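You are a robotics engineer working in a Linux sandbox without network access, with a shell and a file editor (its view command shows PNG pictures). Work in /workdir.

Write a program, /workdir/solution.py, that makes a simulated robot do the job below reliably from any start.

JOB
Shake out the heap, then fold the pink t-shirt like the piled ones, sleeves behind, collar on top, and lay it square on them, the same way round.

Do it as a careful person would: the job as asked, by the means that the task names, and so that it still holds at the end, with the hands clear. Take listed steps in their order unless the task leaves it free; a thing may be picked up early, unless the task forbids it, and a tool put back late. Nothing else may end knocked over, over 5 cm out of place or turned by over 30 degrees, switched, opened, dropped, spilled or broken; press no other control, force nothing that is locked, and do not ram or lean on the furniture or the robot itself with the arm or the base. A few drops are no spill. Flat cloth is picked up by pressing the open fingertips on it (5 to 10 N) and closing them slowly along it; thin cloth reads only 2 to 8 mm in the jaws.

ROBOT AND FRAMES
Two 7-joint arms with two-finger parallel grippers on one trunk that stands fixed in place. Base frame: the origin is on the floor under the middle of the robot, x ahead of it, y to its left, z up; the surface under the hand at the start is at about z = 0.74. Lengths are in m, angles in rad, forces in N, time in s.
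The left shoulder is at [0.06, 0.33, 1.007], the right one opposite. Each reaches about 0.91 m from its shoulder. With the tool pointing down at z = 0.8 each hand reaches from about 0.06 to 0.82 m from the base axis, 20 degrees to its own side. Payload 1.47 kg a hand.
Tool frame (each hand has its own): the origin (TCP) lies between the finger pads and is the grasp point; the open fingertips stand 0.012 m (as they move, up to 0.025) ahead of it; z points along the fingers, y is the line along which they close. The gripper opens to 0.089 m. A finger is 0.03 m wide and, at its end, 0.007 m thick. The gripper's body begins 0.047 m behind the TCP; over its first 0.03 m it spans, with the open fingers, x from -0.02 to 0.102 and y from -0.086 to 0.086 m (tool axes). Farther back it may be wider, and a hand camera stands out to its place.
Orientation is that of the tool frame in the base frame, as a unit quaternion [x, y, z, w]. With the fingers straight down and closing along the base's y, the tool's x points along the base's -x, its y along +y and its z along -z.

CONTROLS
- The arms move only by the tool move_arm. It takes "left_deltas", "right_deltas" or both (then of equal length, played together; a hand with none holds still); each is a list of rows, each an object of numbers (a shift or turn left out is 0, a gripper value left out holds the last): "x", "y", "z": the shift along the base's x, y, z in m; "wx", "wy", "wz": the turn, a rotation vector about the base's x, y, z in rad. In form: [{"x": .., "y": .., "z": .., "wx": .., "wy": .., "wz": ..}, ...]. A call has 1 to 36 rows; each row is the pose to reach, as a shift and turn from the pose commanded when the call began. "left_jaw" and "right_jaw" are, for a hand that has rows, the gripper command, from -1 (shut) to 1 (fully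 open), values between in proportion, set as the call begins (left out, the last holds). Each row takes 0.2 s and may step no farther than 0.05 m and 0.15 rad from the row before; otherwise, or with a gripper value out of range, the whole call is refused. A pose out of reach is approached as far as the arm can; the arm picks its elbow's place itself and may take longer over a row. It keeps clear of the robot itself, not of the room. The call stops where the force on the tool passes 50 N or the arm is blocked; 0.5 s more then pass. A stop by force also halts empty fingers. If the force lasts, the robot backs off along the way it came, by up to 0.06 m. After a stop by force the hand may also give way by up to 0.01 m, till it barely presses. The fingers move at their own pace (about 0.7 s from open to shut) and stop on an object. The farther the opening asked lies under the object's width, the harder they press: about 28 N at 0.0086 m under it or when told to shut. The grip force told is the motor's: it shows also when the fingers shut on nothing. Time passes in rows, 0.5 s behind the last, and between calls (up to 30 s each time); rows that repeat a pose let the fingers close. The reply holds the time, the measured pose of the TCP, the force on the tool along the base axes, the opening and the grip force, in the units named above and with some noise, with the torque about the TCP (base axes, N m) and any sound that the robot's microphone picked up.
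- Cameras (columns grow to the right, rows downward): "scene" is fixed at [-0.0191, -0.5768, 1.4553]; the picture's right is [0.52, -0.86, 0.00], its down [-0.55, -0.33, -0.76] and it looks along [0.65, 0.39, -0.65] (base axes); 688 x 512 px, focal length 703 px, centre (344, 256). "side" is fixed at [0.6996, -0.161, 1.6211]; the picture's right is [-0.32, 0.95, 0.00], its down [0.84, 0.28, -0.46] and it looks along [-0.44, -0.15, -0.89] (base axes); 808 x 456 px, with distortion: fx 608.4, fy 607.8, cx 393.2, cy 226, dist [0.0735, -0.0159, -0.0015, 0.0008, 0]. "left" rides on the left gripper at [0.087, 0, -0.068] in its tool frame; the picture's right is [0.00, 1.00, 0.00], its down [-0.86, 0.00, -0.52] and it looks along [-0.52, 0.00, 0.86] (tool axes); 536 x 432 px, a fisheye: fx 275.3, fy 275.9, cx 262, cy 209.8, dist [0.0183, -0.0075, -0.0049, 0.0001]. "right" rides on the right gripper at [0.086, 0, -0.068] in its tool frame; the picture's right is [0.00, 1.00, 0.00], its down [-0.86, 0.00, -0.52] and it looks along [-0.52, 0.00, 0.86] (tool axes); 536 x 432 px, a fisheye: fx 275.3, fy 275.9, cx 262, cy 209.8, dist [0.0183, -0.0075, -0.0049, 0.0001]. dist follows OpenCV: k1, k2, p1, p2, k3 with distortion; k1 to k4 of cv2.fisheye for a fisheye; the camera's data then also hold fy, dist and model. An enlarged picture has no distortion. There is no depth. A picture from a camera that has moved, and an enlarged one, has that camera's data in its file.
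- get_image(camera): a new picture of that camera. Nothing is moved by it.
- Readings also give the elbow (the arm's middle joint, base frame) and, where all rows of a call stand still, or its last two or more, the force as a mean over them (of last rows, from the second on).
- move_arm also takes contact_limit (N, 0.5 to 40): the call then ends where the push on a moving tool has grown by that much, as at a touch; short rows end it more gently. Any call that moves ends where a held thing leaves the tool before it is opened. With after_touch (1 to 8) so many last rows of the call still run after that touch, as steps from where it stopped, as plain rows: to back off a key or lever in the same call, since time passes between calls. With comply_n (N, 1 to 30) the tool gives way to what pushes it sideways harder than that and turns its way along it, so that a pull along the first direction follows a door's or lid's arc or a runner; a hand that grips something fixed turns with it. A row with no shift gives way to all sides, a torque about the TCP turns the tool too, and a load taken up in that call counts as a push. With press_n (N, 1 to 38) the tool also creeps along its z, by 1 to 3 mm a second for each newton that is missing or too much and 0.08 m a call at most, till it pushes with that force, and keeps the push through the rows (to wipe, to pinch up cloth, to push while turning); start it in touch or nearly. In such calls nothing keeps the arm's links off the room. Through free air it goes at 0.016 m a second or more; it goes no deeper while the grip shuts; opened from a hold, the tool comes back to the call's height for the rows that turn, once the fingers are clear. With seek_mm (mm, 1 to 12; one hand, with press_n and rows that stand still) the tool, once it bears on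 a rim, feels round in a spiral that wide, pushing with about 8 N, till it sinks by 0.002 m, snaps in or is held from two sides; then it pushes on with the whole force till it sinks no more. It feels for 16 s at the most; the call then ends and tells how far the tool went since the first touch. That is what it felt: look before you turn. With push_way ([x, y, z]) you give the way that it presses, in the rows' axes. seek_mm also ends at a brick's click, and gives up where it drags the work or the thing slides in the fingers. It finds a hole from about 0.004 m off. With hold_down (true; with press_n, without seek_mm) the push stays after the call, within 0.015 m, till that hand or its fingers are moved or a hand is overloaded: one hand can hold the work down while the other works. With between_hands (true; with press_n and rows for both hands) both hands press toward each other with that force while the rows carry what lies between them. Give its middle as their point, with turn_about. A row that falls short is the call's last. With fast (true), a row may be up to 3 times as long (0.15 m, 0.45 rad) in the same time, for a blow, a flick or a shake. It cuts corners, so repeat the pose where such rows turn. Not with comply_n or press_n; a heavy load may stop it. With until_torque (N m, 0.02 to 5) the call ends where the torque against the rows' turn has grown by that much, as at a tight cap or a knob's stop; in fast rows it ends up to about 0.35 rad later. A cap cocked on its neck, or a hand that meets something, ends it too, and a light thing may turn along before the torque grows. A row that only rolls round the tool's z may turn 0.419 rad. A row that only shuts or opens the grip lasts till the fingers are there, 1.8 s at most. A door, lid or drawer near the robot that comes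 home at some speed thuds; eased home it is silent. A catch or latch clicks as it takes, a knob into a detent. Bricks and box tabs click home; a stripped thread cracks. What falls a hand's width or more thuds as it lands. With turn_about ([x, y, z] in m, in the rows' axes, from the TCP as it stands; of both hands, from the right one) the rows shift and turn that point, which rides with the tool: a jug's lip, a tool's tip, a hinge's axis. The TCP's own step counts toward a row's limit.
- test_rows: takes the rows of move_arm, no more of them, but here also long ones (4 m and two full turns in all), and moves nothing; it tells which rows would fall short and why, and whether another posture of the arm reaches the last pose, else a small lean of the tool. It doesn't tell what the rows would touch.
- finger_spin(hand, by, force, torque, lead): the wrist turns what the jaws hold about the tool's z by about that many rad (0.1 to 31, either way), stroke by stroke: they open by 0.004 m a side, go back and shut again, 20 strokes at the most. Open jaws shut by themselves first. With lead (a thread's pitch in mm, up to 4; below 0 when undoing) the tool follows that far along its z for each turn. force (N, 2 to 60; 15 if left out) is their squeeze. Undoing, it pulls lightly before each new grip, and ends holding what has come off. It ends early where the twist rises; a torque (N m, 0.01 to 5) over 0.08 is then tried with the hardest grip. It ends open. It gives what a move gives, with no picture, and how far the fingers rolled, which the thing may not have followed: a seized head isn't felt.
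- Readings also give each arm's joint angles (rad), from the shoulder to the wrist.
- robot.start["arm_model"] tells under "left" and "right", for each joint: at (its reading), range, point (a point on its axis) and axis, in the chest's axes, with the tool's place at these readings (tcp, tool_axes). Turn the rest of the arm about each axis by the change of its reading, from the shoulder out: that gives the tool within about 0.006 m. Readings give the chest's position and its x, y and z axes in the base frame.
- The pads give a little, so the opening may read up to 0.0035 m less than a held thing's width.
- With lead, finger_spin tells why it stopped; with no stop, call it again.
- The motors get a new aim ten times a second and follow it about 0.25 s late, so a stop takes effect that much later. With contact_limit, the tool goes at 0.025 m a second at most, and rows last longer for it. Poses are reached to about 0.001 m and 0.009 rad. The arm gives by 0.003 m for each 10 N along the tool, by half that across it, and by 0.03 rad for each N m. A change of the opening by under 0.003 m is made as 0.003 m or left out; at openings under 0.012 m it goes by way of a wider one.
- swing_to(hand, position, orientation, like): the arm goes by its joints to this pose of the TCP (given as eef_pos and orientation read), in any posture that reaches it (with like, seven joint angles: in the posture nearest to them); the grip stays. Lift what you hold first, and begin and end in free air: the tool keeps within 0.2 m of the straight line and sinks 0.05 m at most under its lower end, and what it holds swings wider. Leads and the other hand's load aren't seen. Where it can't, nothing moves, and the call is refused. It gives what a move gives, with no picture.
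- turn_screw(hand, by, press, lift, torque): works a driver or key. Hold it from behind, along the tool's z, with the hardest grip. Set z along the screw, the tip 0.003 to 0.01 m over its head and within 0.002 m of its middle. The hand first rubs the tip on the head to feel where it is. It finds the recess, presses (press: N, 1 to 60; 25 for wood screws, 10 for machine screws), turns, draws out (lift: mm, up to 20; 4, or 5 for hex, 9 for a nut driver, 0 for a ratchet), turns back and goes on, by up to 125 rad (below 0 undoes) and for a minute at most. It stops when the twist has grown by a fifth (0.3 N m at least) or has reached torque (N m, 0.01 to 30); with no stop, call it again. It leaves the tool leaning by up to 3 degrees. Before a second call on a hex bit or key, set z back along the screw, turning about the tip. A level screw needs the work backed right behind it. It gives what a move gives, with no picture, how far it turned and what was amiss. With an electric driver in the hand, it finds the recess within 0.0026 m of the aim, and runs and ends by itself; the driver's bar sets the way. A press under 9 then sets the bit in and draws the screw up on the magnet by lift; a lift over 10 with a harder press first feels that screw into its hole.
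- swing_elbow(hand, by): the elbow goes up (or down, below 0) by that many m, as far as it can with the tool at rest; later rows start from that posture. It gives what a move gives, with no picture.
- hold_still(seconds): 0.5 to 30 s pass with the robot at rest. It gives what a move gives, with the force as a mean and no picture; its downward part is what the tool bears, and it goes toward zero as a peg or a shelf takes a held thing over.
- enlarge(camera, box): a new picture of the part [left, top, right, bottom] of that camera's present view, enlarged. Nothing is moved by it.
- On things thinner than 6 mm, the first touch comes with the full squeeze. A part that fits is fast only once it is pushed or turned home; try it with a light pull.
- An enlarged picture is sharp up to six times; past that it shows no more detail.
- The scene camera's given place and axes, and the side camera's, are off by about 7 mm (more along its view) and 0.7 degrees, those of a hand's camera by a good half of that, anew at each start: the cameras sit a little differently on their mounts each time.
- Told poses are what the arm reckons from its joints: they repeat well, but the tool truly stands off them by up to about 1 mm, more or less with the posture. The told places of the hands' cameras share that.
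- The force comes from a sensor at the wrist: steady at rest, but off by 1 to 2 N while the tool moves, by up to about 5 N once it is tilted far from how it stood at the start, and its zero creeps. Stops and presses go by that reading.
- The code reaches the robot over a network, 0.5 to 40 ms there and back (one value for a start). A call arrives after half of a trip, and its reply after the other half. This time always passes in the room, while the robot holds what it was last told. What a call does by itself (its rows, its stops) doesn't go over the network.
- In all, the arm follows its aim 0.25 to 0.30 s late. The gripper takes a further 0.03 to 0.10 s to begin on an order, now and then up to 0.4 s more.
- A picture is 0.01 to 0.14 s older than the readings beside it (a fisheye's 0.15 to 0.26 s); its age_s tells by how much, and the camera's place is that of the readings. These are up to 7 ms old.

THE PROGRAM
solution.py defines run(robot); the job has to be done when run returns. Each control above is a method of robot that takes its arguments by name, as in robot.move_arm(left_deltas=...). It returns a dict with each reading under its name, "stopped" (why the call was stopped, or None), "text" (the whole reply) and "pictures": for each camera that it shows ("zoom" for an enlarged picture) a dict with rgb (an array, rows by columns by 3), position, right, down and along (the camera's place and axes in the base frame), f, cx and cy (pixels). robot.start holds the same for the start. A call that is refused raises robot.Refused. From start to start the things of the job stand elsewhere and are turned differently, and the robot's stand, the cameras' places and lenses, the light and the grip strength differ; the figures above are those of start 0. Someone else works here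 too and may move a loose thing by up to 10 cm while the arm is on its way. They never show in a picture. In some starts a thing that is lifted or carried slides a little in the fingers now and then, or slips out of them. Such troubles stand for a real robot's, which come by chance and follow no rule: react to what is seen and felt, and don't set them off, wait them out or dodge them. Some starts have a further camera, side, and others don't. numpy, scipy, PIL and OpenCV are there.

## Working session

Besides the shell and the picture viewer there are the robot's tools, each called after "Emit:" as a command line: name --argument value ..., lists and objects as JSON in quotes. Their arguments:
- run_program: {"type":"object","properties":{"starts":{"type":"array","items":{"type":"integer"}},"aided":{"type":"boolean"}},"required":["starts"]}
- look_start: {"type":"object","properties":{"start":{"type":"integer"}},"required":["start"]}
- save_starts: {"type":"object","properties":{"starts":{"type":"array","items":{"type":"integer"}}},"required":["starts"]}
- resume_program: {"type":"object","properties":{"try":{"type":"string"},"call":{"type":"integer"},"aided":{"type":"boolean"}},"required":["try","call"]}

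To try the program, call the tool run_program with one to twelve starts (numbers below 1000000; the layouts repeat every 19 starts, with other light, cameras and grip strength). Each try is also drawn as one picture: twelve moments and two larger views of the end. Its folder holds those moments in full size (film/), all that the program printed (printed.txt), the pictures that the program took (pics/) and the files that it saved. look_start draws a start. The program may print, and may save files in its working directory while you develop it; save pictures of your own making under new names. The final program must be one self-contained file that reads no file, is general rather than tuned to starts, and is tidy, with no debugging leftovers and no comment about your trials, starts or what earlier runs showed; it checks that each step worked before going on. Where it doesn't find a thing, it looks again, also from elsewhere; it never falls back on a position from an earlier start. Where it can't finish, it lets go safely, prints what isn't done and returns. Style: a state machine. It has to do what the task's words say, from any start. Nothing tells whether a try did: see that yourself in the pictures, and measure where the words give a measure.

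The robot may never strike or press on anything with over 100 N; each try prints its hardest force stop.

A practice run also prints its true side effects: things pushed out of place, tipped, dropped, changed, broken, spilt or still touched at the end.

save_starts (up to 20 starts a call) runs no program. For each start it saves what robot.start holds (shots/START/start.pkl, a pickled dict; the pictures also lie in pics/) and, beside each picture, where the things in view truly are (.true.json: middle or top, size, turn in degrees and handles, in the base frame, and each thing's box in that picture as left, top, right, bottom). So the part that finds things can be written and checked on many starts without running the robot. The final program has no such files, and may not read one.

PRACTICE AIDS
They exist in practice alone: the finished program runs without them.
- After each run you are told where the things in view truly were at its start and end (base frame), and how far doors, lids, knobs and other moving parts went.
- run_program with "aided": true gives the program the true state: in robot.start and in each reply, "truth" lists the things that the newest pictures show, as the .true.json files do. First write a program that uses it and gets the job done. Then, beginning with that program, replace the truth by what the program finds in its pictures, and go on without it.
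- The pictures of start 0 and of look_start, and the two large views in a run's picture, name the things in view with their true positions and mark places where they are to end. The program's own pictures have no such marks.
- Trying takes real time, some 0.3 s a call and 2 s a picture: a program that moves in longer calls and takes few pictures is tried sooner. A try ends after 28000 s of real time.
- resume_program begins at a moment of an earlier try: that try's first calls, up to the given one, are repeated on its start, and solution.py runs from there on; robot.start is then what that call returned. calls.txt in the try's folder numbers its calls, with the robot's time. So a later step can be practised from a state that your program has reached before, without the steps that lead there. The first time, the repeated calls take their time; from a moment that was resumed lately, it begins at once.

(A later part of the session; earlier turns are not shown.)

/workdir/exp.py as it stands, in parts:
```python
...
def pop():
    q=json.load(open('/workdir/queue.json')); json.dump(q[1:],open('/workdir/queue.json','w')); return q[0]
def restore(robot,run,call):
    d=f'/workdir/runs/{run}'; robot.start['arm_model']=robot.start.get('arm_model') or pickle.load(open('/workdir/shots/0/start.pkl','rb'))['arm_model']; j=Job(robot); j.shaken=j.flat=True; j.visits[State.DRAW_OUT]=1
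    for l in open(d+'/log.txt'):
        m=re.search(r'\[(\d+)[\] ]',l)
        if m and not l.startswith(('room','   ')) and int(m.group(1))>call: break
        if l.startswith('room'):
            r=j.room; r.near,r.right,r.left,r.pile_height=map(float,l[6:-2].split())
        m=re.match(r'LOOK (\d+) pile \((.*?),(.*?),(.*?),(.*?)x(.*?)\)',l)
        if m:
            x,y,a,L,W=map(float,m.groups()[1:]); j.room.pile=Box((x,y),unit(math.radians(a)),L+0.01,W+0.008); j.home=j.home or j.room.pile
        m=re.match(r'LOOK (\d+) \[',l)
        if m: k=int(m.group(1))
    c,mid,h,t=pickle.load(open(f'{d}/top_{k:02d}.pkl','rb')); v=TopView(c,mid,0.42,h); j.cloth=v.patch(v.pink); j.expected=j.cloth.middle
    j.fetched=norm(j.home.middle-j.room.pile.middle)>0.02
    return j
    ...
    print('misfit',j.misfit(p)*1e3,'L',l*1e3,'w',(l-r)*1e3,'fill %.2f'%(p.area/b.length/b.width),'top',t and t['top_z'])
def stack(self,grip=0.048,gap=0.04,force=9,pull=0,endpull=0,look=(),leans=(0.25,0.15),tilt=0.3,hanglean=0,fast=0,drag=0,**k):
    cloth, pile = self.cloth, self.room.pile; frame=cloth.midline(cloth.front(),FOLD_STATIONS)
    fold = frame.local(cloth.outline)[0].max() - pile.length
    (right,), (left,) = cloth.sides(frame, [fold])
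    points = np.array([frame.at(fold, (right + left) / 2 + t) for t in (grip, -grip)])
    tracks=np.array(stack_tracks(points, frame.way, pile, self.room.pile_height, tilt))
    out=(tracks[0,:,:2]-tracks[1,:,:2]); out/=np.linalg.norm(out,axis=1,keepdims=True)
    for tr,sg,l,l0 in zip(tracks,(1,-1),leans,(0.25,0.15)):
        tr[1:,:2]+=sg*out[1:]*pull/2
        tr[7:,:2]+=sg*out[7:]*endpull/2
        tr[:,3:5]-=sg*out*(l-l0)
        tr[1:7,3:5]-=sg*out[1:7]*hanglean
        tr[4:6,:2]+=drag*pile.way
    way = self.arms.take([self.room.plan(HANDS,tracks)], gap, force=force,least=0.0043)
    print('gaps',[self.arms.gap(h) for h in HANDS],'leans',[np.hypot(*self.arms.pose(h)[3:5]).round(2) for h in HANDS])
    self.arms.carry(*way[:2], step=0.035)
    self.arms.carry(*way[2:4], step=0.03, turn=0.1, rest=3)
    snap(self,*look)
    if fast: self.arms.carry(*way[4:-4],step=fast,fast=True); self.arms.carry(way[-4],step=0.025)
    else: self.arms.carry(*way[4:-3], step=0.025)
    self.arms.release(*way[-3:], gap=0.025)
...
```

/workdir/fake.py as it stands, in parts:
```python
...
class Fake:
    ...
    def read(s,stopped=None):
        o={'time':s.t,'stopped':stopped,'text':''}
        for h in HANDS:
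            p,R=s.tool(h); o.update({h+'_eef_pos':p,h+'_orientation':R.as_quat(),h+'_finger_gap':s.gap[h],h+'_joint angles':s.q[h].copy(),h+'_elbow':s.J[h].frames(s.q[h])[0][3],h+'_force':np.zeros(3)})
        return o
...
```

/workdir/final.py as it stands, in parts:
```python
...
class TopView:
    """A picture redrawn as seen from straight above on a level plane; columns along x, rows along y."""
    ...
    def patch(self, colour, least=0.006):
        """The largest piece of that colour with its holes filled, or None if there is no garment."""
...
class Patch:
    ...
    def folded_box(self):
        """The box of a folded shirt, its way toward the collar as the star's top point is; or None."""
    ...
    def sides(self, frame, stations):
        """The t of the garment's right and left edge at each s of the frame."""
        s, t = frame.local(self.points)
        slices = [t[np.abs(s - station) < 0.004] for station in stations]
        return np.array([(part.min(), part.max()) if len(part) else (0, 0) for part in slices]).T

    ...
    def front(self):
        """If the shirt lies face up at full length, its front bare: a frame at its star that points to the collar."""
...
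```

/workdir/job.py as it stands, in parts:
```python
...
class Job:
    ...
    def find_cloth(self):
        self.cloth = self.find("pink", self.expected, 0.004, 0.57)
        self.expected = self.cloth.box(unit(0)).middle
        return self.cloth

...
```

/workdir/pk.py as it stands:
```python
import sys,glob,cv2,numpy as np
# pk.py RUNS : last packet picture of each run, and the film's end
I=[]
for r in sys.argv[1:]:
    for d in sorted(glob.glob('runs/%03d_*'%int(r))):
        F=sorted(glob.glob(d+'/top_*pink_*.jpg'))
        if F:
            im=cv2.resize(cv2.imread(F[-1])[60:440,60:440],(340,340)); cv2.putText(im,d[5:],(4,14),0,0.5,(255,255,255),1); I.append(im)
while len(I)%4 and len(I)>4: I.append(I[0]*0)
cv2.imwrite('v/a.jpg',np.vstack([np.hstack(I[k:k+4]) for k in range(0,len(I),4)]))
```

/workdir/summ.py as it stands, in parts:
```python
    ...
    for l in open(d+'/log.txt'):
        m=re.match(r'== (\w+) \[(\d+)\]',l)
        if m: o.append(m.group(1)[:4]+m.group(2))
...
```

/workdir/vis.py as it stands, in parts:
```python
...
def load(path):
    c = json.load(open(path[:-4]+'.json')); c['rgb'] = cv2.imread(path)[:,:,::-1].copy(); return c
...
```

Emit:
resume_program --try "047_start166" --call 85 --aided true

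```text
start 166: the program ran to its end; ended at 221 s after 40 calls; force stops 0; side effects: none; picture: runs/057_start166/film.png
truly, at the start (base frame, m): pink t-shirt middle [0.512, 0.051, 0.766], its own corners (two of the hem, then the upper outer ends) [[0.529, 0.042, 0.741], [0.503, 0.104, 0.741], [0.486, 0.142, 0.745], [0.567, -0.031, 0.741]], the middle of its top edge [0.527, 0.165, 0.741], 24% lying open; folded teal t-shirt middle [0.473, -0.228, 0.771], turned -110.0 degrees; folded purple t-shirt middle [0.478, -0.229, 0.75], turned -111.0 degrees
truly, at the end (base frame, m): pink t-shirt middle [0.466, -0.225, 0.794], its own corners (two of the hem, then the upper outer ends) [[0.57, -0.213, 0.791], [0.531, -0.346, 0.787], [0.516, -0.25, 0.789], [0.507, -0.271, 0.797]], the middle of its top edge [0.571, -0.256, 0.783], 29% lying open; folded teal t-shirt middle [0.473, -0.228, 0.771], turned -110.0 degrees; folded purple t-shirt middle [0.478, -0.229, 0.75], turned -111.0 degrees
{'f': 'folds', 'edge': [0, -0.014], 'st': {'pull': 0.024}}
L [162. 163. 161. 162. 161. 182. 194. 172.] R [68. 69. 68. 68. 68. 69. 71. 72.]
L [80. 79. 76. 73. 74. 77. 83. 89.] R [85. 85. 84. 81. 79. 75. 73. 70.]
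gaps [0.0064, 0.0068] leans [np.float64(0.35), np.float64(0.21)]
misfit [ 1.158 -0.161 10.739 18.287] L [ 90.208  91.606  97.747 101.981 104.169] w [172.22  185.473 199.702 212.025 215.885] fill 0.83 top 0.813
```

```bash
cd /workdir; python pk.py 55 56 57; for r in 055 056 057; do grep "t=" runs/${r}_start166/log.txt | tail -6 | head -3| cut -c1-170; done
```

```text
  [33 t=200.2] l[0.496 0.158 1.035] [ 0.  -0.3  1.7] F[ 0. -0.  0.] g0.0044 | r[0.511 0.06  1.034] [-0.   0.2 -1.4] F[-0.  0. -0.] g0.0044 E [-0.28  1.26] J3 -0.0 0.7 
  [34 t=204.2] l[ 0.622 -0.229  1.04 ] [ 0.3 -0.5  1.2] F[-0. -0. -0.] g0.0044 | r[ 0.591 -0.32   1.04 ] [ 0.   0.1 -1.9] F[-0.  0.  0.] g0.0044 E [-0.35  1.29] J3 0.2 0.
  [35 t=207.8] l[ 0.399 -0.136  0.8  ] [ 0.2 -0.3  1.2] F[-2. -6.  0.] g0.0044 | r[ 0.358 -0.258  0.799] [ 0.2  0.  -1.9] F[3. 5. 1.] g0.0044 E [-0.29  1.29] J3 0.1 0.5 
  [33 t=205.2] l[0.494 0.169 1.034] [ 0.  -0.2  1.7] F[-0. -0. -1.] g0.0044 | r[0.512 0.055 1.033] [-0.   0.2 -1.4] F[-0.  1. -0.] g0.0053 E [-0.28  1.26] J3 0.0 0.7 
  [34 t=209.2] l[ 0.624 -0.221  1.04 ] [ 0.3 -0.5  1.2] F[-0. -0. -0.] g0.004 | r[ 0.588 -0.326  1.04 ] [ 0.   0.1 -1.9] F[-0.  0.  0.] g0.0048 E [-0.35  1.29] J3 0.2 0.3
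  [35 t=213.0] l[ 0.402 -0.132  0.799] [ 0.2 -0.3  1.2] F[-1. -2.  1.] g0.004 | r[ 0.358 -0.26   0.798] [ 0.2  0.  -1.9] F[1. 1. 0.] g0.0048 E [-0.29  1.29] J3 0.1 0.5 
  [33 t=207.6] l[0.493 0.167 1.034] [ 0.  -0.3  1.7] F[ 0. -2. -1.] g0.0064 | r[0.514 0.046 1.033] [-0.   0.1 -1.4] F[-0.  2. -0.] g0.0064 E [-0.28  1.26] J3 0.0 0.6 
  [34 t=212.3] l[ 0.626 -0.217  1.041] [ 0.3 -0.5  1.2] F[-1. -2. -1.] g0.0059 | r[ 0.586 -0.331  1.041] [ 0.   0.1 -1.9] F[0. 2. 0.] g0.0048 E [-0.34  1.29] J3 0.2 0.3 
  [35 t=216.1] l[ 0.399 -0.139  0.798] [ 0.2 -0.3  1.2] F[ 0. -1.  1.] g0.0053 | r[ 0.36  -0.253  0.799] [ 0.2  0.  -1.9] F[ 1. -0.  1.] g0.0044 E [-0.29  1.29] J3 0.1 0.
```

View /workdir/v/a.jpg

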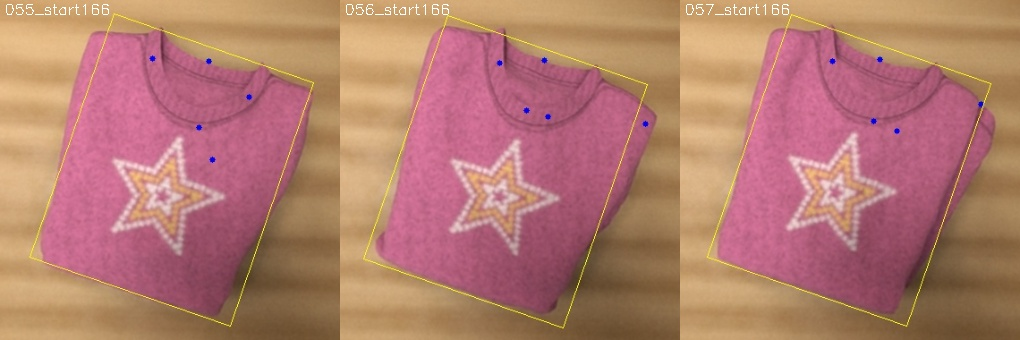

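```bash
cd /workdir; head -3 runs/052_start166/calls.txt | cut -c1-150; tail -22 runs/052_start166/calls.txt | cut -c1-90; grep -n "LOOK\|==" runs/052_start166/log.txt | cut -c1-120
```

```text
1 1.5 s swing_to
2 2.7 s swing_to
3 2.8 s test_rows
109 191.1 s test_rows
110 193.9 s move_arm
111 194.0 s enlarge
112 194.7 s test_rows
113 197.0 s move_arm
114 197.1 s test_rows
115 199.1 s move_arm
116 200.7 s move_arm
117 206.3 s move_arm
118 208.2 s move_arm
119 209.8 s move_arm
120 210.8 s move_arm
121 212.4 s move_arm
122 218.0 s move_arm
123 220.5 s move_arm
124 224.5 s move_arm
125 228.3 s move_arm
126 229.7 s move_arm
127 231.2 s move_arm
128 231.3 s test_rows
129 233.9 s move_arm
130 233.9 s enlarge
1:== fold_side [0] t=144.4
11:LOOK 1 [13] at [0.504 0.137] area 0.099 hems [] front (0.601,0.107,11,0.000x0.000) 0.0 {'lies_open': 0.65, 'top_z': 0
13:== fold_side [13] t=167.7
23:LOOK 2 [26] at [0.505 0.116] area 0.067 hems [] front (0.600,0.124,6,0.000x0.000) 0.0 {'lies_open': 0.44, 'top_z': 0.
40:LOOK 3 [45] at [ 0.472 -0.227] area 0.036 hems [] front None None {'lies_open': 0.25, 'top_z': 0.827}
```

```bash
cd /workdir; python - <<'E'
s=open('exp.py').read()
s=s.replace("fast=0,drag=0,**k):\n","fast=0,drag=0,late=7,relook=0,**k):\n    if relook: self.find_cloth()\n")
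s=s.replace("tr[7:,:2]+=sg*out[7:]*endpull/2","tr[late:,:2]+=sg*out[late:]*endpull/2")
open('exp.py','w').write(s)
import json
b=dict(run='047_start166',call=85,f='stack',relook=1)
A=dict(b,endpull=0.026,late=8); B=dict(b,pull=-0.012,endpull=0.038,late=8); C=dict(b,grip=0.04,endpull=0.026,late=8)
json.dump([A,B,C,A,B,C],open('queue.json','w'))
E
```

```text
(no output)
```

Emit:
resume_program --try "052_start166" --call 111

```text
start 166: the program ran to its end; ended at 219 s after 17 calls; force stops 0; side effects: none; picture: runs/058_start166/film.png
truly, at the start (base frame, m): pink t-shirt middle [0.512, 0.051, 0.766], its own corners (two of the hem, then the upper outer ends) [[0.529, 0.042, 0.741], [0.503, 0.104, 0.741], [0.486, 0.142, 0.745], [0.567, -0.031, 0.741]], the middle of its top edge [0.527, 0.165, 0.741], 24% lying open; folded teal t-shirt middle [0.473, -0.228, 0.771], turned -110.0 degrees; folded purple t-shirt middle [0.478, -0.229, 0.75], turned -111.0 degrees
truly, at the end (base frame, m): pink t-shirt middle [0.468, -0.233, 0.793], its own corners (two of the hem, then the upper outer ends) [[0.57, -0.217, 0.792], [0.536, -0.344, 0.782], [0.557, -0.243, 0.786], [0.504, -0.269, 0.791]], the middle of its top edge [0.574, -0.263, 0.783], 29% lying open; folded teal t-shirt middle [0.473, -0.228, 0.771], turned -110.0 degrees; folded purple t-shirt middle [0.478, -0.229, 0.75], turned -111.0 degrees
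{'f': 'stack', 'relook': 1, 'endpull': 0.026, 'late': 8}
gaps [0.0044, 0.0044] leans [np.float64(0.35), np.float64(0.2)]
misfit [ 2.676 -2.629  3.902 25.679] L [85.954 87.351 94.91  98.168 97.96 ] w [171.778 184.543 201.609 212.025 217.698] fill 0.83 top None
```

Emit:
resume_program --try "052_start166" --call 111

```text
start 166: the program ran to its end; ended at 229 s after 22 calls; force stops 0; side effects: none; picture: runs/059_start166/film.png
truly, at the start (base frame, m): pink t-shirt middle [0.512, 0.051, 0.766], its own corners (two of the hem, then the upper outer ends) [[0.529, 0.042, 0.741], [0.503, 0.104, 0.741], [0.486, 0.142, 0.745], [0.567, -0.031, 0.741]], the middle of its top edge [0.527, 0.165, 0.741], 24% lying open; folded teal t-shirt middle [0.473, -0.228, 0.771], turned -110.0 degrees; folded purple t-shirt middle [0.478, -0.229, 0.75], turned -111.0 degrees
truly, at the end (base frame, m): pink t-shirt middle [0.465, -0.225, 0.799], its own corners (two of the hem, then the upper outer ends) [[0.548, -0.223, 0.796], [0.544, -0.265, 0.786], [0.536, -0.225, 0.801], [0.488, -0.278, 0.812]], the middle of its top edge [0.562, -0.255, 0.783], 25% lying open; folded teal t-shirt middle [0.473, -0.228, 0.771], turned -110.0 degrees; folded purple t-shirt middle [0.478, -0.229, 0.75], turned -111.0 degrees
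{'f': 'stack', 'relook': 1, 'pull': -0.012, 'endpull': 0.038, 'late': 8}
gaps [0.0064, 0.0048] leans [np.float64(0.36), np.float64(0.2)]
misfit [-3.044 -0.026 -1.911 -2.987] L [83.559 84.956 87.772 92.495 92.287] w [166.012 169.336 175.986 183.613 181.706] fill 0.90 top None
```

Emit:
resume_program --try "052_start166" --call 111

```text
start 166: the program ran to its end; ended at 218 s after 17 calls; force stops 0; side effects: none; picture: runs/060_start166/film.png
truly, at the start (base frame, m): pink t-shirt middle [0.512, 0.051, 0.766], its own corners (two of the hem, then the upper outer ends) [[0.529, 0.042, 0.741], [0.503, 0.104, 0.741], [0.486, 0.142, 0.745], [0.567, -0.031, 0.741]], the middle of its top edge [0.527, 0.165, 0.741], 24% lying open; folded teal t-shirt middle [0.473, -0.228, 0.771], turned -110.0 degrees; folded purple t-shirt middle [0.478, -0.229, 0.75], turned -111.0 degrees
truly, at the end (base frame, m): pink t-shirt middle [0.461, -0.228, 0.796], its own corners (two of the hem, then the upper outer ends) [[0.556, -0.24, 0.795], [0.545, -0.31, 0.786], [0.52, -0.224, 0.792], [0.469, -0.274, 0.798]], the middle of its top edge [0.565, -0.26, 0.783], 26% lying open; folded teal t-shirt middle [0.473, -0.228, 0.771], turned -110.0 degrees; folded purple t-shirt middle [0.478, -0.229, 0.75], turned -111.0 degrees
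{'f': 'stack', 'relook': 1, 'grip': 0.04, 'endpull': 0.026, 'late': 8}
gaps [0.0053, 0.0048] leans [np.float64(0.35), np.float64(0.3)]
misfit [-3.05   0.041 -8.152 11.008] L [85.907 79.283 80.193 81.59  81.824] w [171.196 168.895 176.475 182.148 187.332] fill 0.87 top None
```

```bash
cd /workdir; cat > gaps.py <<'E'
import sys,glob,re,pickle
from job import *
np.set_printoptions(precision=0,suppress=True,linewidth=220)
for run in sys.argv[1:]:
  for d in sorted(glob.glob('runs/%03d_*'%int(run))):
    st=None; G=[]; strip=None
    for l in open(d+'/log.txt'):
        m=re.match(r'== (\w+)',l)
        if m:
            st=m.group(1)
            if st=='stack': G=[]
        if st=='stack':
            g=re.findall(r' g([\d.]+)',l)
            if len(g)==2 and float(g[0])<0.01: G.append(tuple(round(float(x)*1e4) for x in g))
            m=re.match(r'LOOK (\d+) \[',l)
            if m: strip=int(m.group(1))
        m=re.match(r'LOOK (\d+) \[',l)
        if st=='check' and m and G:
            c,mid,h,t=pickle.load(open(f'{d}/top_{strip:02d}.pkl','rb')); v=TopView(c,mid,0.42,h); p=v.patch(v.pink); fr=p.front(); r0,l0=p.sides(fr,[-0.1,0.07])
            c,mid,h,t=pickle.load(open(f'{d}/top_{int(m.group(1)):02d}.pkl','rb')); v=TopView(c,mid,0.2,h); q=v.patch(v.pink); b=q.folded_box()
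            if b:
                r,l=q.sides(b,np.linspace(-0.095,0.085,5)); w=(l-r)*1e3
                print(d[5:].replace('_start',' '),G[:-3],'strip',(l0-r0)*1e3,'->',w[0].round(),w.max().round(),'flare',round(w.max()-(l0-r0)[1]*1e3))
            G=[]
E
python gaps.py 44 46 47
```

```text
044 114 [(68, 76)] strip [167. 175.] -> 159.0 186.0 flare 11
044 115 [(59, 59)] strip [168. 188.] -> 165.0 194.0 flare 6
044 116 [(76, 60)] strip [183. 195.] -> 172.0 206.0 flare 11
044 117 [(85, 68)] strip [173. 189.] -> 189.0 233.0 flare 44
044 118 [(55, 59)] strip [173. 189.] -> 165.0 204.0 flare 15
044 122 [(38, 73), (49, 66)] strip [158. 164.] -> 148.0 180.0 flare 17
044 124 [(60, 64)] strip [170. 182.] -> 164.0 210.0 flare 28
044 126 [(49, 35), (49, 41), (59, 57)] strip [168. 183.] -> 160.0 196.0 flare 13
044 130 [(82, 74)] strip [173. 186.] -> 167.0 219.0 flare 33
044 131 [(79, 67)] strip [167. 184.] -> 162.0 206.0 flare 21
044 132 [(67, 61)] strip [174. 178.] -> 162.0 204.0 flare 27
046 134 [(31, 40), (47, 68)] strip [174. 167.] -> 163.0 206.0 flare 40
046 134 [(68, 68)] strip [173. 180.] -> 160.0 219.0 flare 39
046 138 [(36, 48), (64, 72)] strip [161. 155.] -> 150.0 210.0 flare 55Traceback (most recent call last):
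  File "/workdir/gaps.py", line 19, in <module>
    c,mid,h,t=pickle.load(open(f'{d}/top_{strip:02d}.pkl','rb')); v=TopView(c,mid,0.42,h); p=v.patch(v.pink); fr=p.front(); r0,l0=p.sides(fr,[-0.1,0.07])
                                                                                                                                  ~~~~~~~^^^^^^^^^^^^^^^^
  File "/workdir/see.py", line 128, in sides
    s, t = frame.local(self.points)
           ^^^^^^^^^^^
AttributeError: 'NoneType' object has no attribute 'local'
```

```bash
cd /workdir; sed -i 's/fr=p.front(); r0,l0/fr=p.front() or Box(p.star()[0],unit(0),0,0); r0,l0/' gaps.py; python gaps.py 46 47 | tail -n +4
```

```text
046 140 [(41, 61), (71, 82)] strip [ 72. 208.] -> 173.0 207.0 flare -1
046 142 [(64, 64)] strip [164. 169.] -> 158.0 188.0 flare 19
046 145 [(51, 39), (60, 45)] strip [175. 176.] -> 162.0 197.0 flare 20
046 146 [(43, 72)] strip [173. 178.] -> 162.0 212.0 flare 34
046 148 [(70, 44)] strip [159. 166.] -> 152.0 198.0 flare 32
047 153 [(66, 73)] strip [170. 173.] -> 161.0 203.0 flare 30
047 154 [(40, 72), (60, 65)] strip [164. 179.] -> 157.0 217.0 flare 37
047 155 [(41, 67), (65, 76)] strip [185. 179.] -> 162.0 206.0 flare 27
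047 156 [(65, 67)] strip [174. 178.] -> 163.0 203.0 flare 25
047 158 [(72, 72)] strip [175. 176.] -> 169.0 210.0 flare 34
047 159 [(65, 68)] strip [178. 175.] -> 164.0 203.0 flare 28
047 160 [(70, 80)] strip [180. 180.] -> 171.0 204.0 flare 24
047 160 [(70, 64)] strip [174. 183.] -> 166.0 223.0 flare 40
047 163 [(77, 66)] strip [176. 174.] -> 162.0 198.0 flare 24
047 164 [(57, 49)] strip [171. 173.] -> 162.0 206.0 flare 33
047 164 [(53, 65)] strip [170. 179.] -> 156.0 195.0 flare 16
047 166 [(77, 64)] strip [172. 176.] -> 166.0 207.0 flare 31
047 168 [(73, 57)] strip [168. 176.] -> 167.0 218.0 flare 42
047 170 [(51, 64)] strip [172. 183.] -> 159.0 213.0 flare 30
```

Emit:
resume_program --try "052_start166" --call 111

```text
start 166: the program ran to its end; ended at 218 s after 17 calls; force stops 0; side effects: none; picture: runs/061_start166/film.png
truly, at the start (base frame, m): pink t-shirt middle [0.512, 0.051, 0.766], its own corners (two of the hem, then the upper outer ends) [[0.529, 0.042, 0.741], [0.503, 0.104, 0.741], [0.486, 0.142, 0.745], [0.567, -0.031, 0.741]], the middle of its top edge [0.527, 0.165, 0.741], 24% lying open; folded teal t-shirt middle [0.473, -0.228, 0.771], turned -110.0 degrees; folded purple t-shirt middle [0.478, -0.229, 0.75], turned -111.0 degrees
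truly, at the end (base frame, m): pink t-shirt middle [0.467, -0.222, 0.798], its own corners (two of the hem, then the upper outer ends) [[0.553, -0.212, 0.788], [0.543, -0.272, 0.787], [0.528, -0.223, 0.798], [0.507, -0.273, 0.803]], the middle of its top edge [0.571, -0.255, 0.783], 26% lying open; folded teal t-shirt middle [0.473, -0.228, 0.771], turned -110.0 degrees; folded purple t-shirt middle [0.478, -0.229, 0.75], turned -111.0 degrees
{'f': 'stack', 'relook': 1, 'endpull': 0.026, 'late': 8}
gaps [0.0044, 0.0048] leans [np.float64(0.35), np.float64(0.2)]
misfit [ 4.977 -1.839  5.762 -7.31 ] L [85.954 87.793 93.934 99.145 99.867] w [167.918 172.173 180.729 184.101 181.706] fill 0.89 top None
```

Emit:
resume_program --try "052_start166" --call 111

```text
start 166: the program ran to its end; ended at 222 s after 17 calls; force stops 0; side effects: none; picture: runs/062_start166/film.png
truly, at the start (base frame, m): pink t-shirt middle [0.512, 0.051, 0.766], its own corners (two of the hem, then the upper outer ends) [[0.529, 0.042, 0.741], [0.503, 0.104, 0.741], [0.486, 0.142, 0.745], [0.567, -0.031, 0.741]], the middle of its top edge [0.527, 0.165, 0.741], 24% lying open; folded teal t-shirt middle [0.473, -0.228, 0.771], turned -110.0 degrees; folded purple t-shirt middle [0.478, -0.229, 0.75], turned -111.0 degrees
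truly, at the end (base frame, m): pink t-shirt middle [0.466, -0.224, 0.799], its own corners (two of the hem, then the upper outer ends) [[0.549, -0.223, 0.796], [0.528, -0.262, 0.785], [0.522, -0.21, 0.793], [0.503, -0.275, 0.807]], the middle of its top edge [0.564, -0.262, 0.783], 25% lying open; folded teal t-shirt middle [0.473, -0.228, 0.771], turned -110.0 degrees; folded purple t-shirt middle [0.478, -0.229, 0.75], turned -111.0 degrees
{'f': 'stack', 'relook': 1, 'pull': -0.012, 'endpull': 0.038, 'late': 8}
gaps [0.0053, 0.0048] leans [np.float64(0.36), np.float64(0.2)]
misfit [-1.096 -2.281 -1.189 -5.055] L [81.164 81.143 86.842 92.983 93.264] w [163.128 163.617 173.15  181.265 181.218] fill 0.89 top None
```

Emit:
resume_program --try "052_start166" --call 111

```text
start 166: the program ran to its end; ended at 225 s after 17 calls; force stops 0; side effects: none; picture: runs/063_start166/film.png
truly, at the start (base frame, m): pink t-shirt middle [0.512, 0.051, 0.766], its own corners (two of the hem, then the upper outer ends) [[0.529, 0.042, 0.741], [0.503, 0.104, 0.741], [0.486, 0.142, 0.745], [0.567, -0.031, 0.741]], the middle of its top edge [0.527, 0.165, 0.741], 24% lying open; folded teal t-shirt middle [0.473, -0.228, 0.771], turned -110.0 degrees; folded purple t-shirt middle [0.478, -0.229, 0.75], turned -111.0 degrees
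truly, at the end (base frame, m): pink t-shirt middle [0.462, -0.234, 0.796], its own corners (two of the hem, then the upper outer ends) [[0.547, -0.246, 0.792], [0.519, -0.347, 0.785], [0.531, -0.257, 0.785], [0.5, -0.282, 0.806]], the middle of its top edge [0.566, -0.264, 0.783], 27% lying open; folded teal t-shirt middle [0.473, -0.228, 0.771], turned -110.0 degrees; folded purple t-shirt middle [0.478, -0.229, 0.75], turned -111.0 degrees
{'f': 'stack', 'relook': 1, 'grip': 0.04, 'endpull': 0.026, 'late': 8}
gaps [0.0068, 0.0044] leans [np.float64(0.35), np.float64(0.3)]
misfit [-0.602 -2.067 -5.538 17.17 ] L [85.418 83.05  86.842 88.24  88.962] w [169.778 175.498 192.122 197.842 200.632] fill 0.84 top None
```

```bash
cd /workdir; python pk.py 58 59 60 61 62 63
```

```text
(no output)
```

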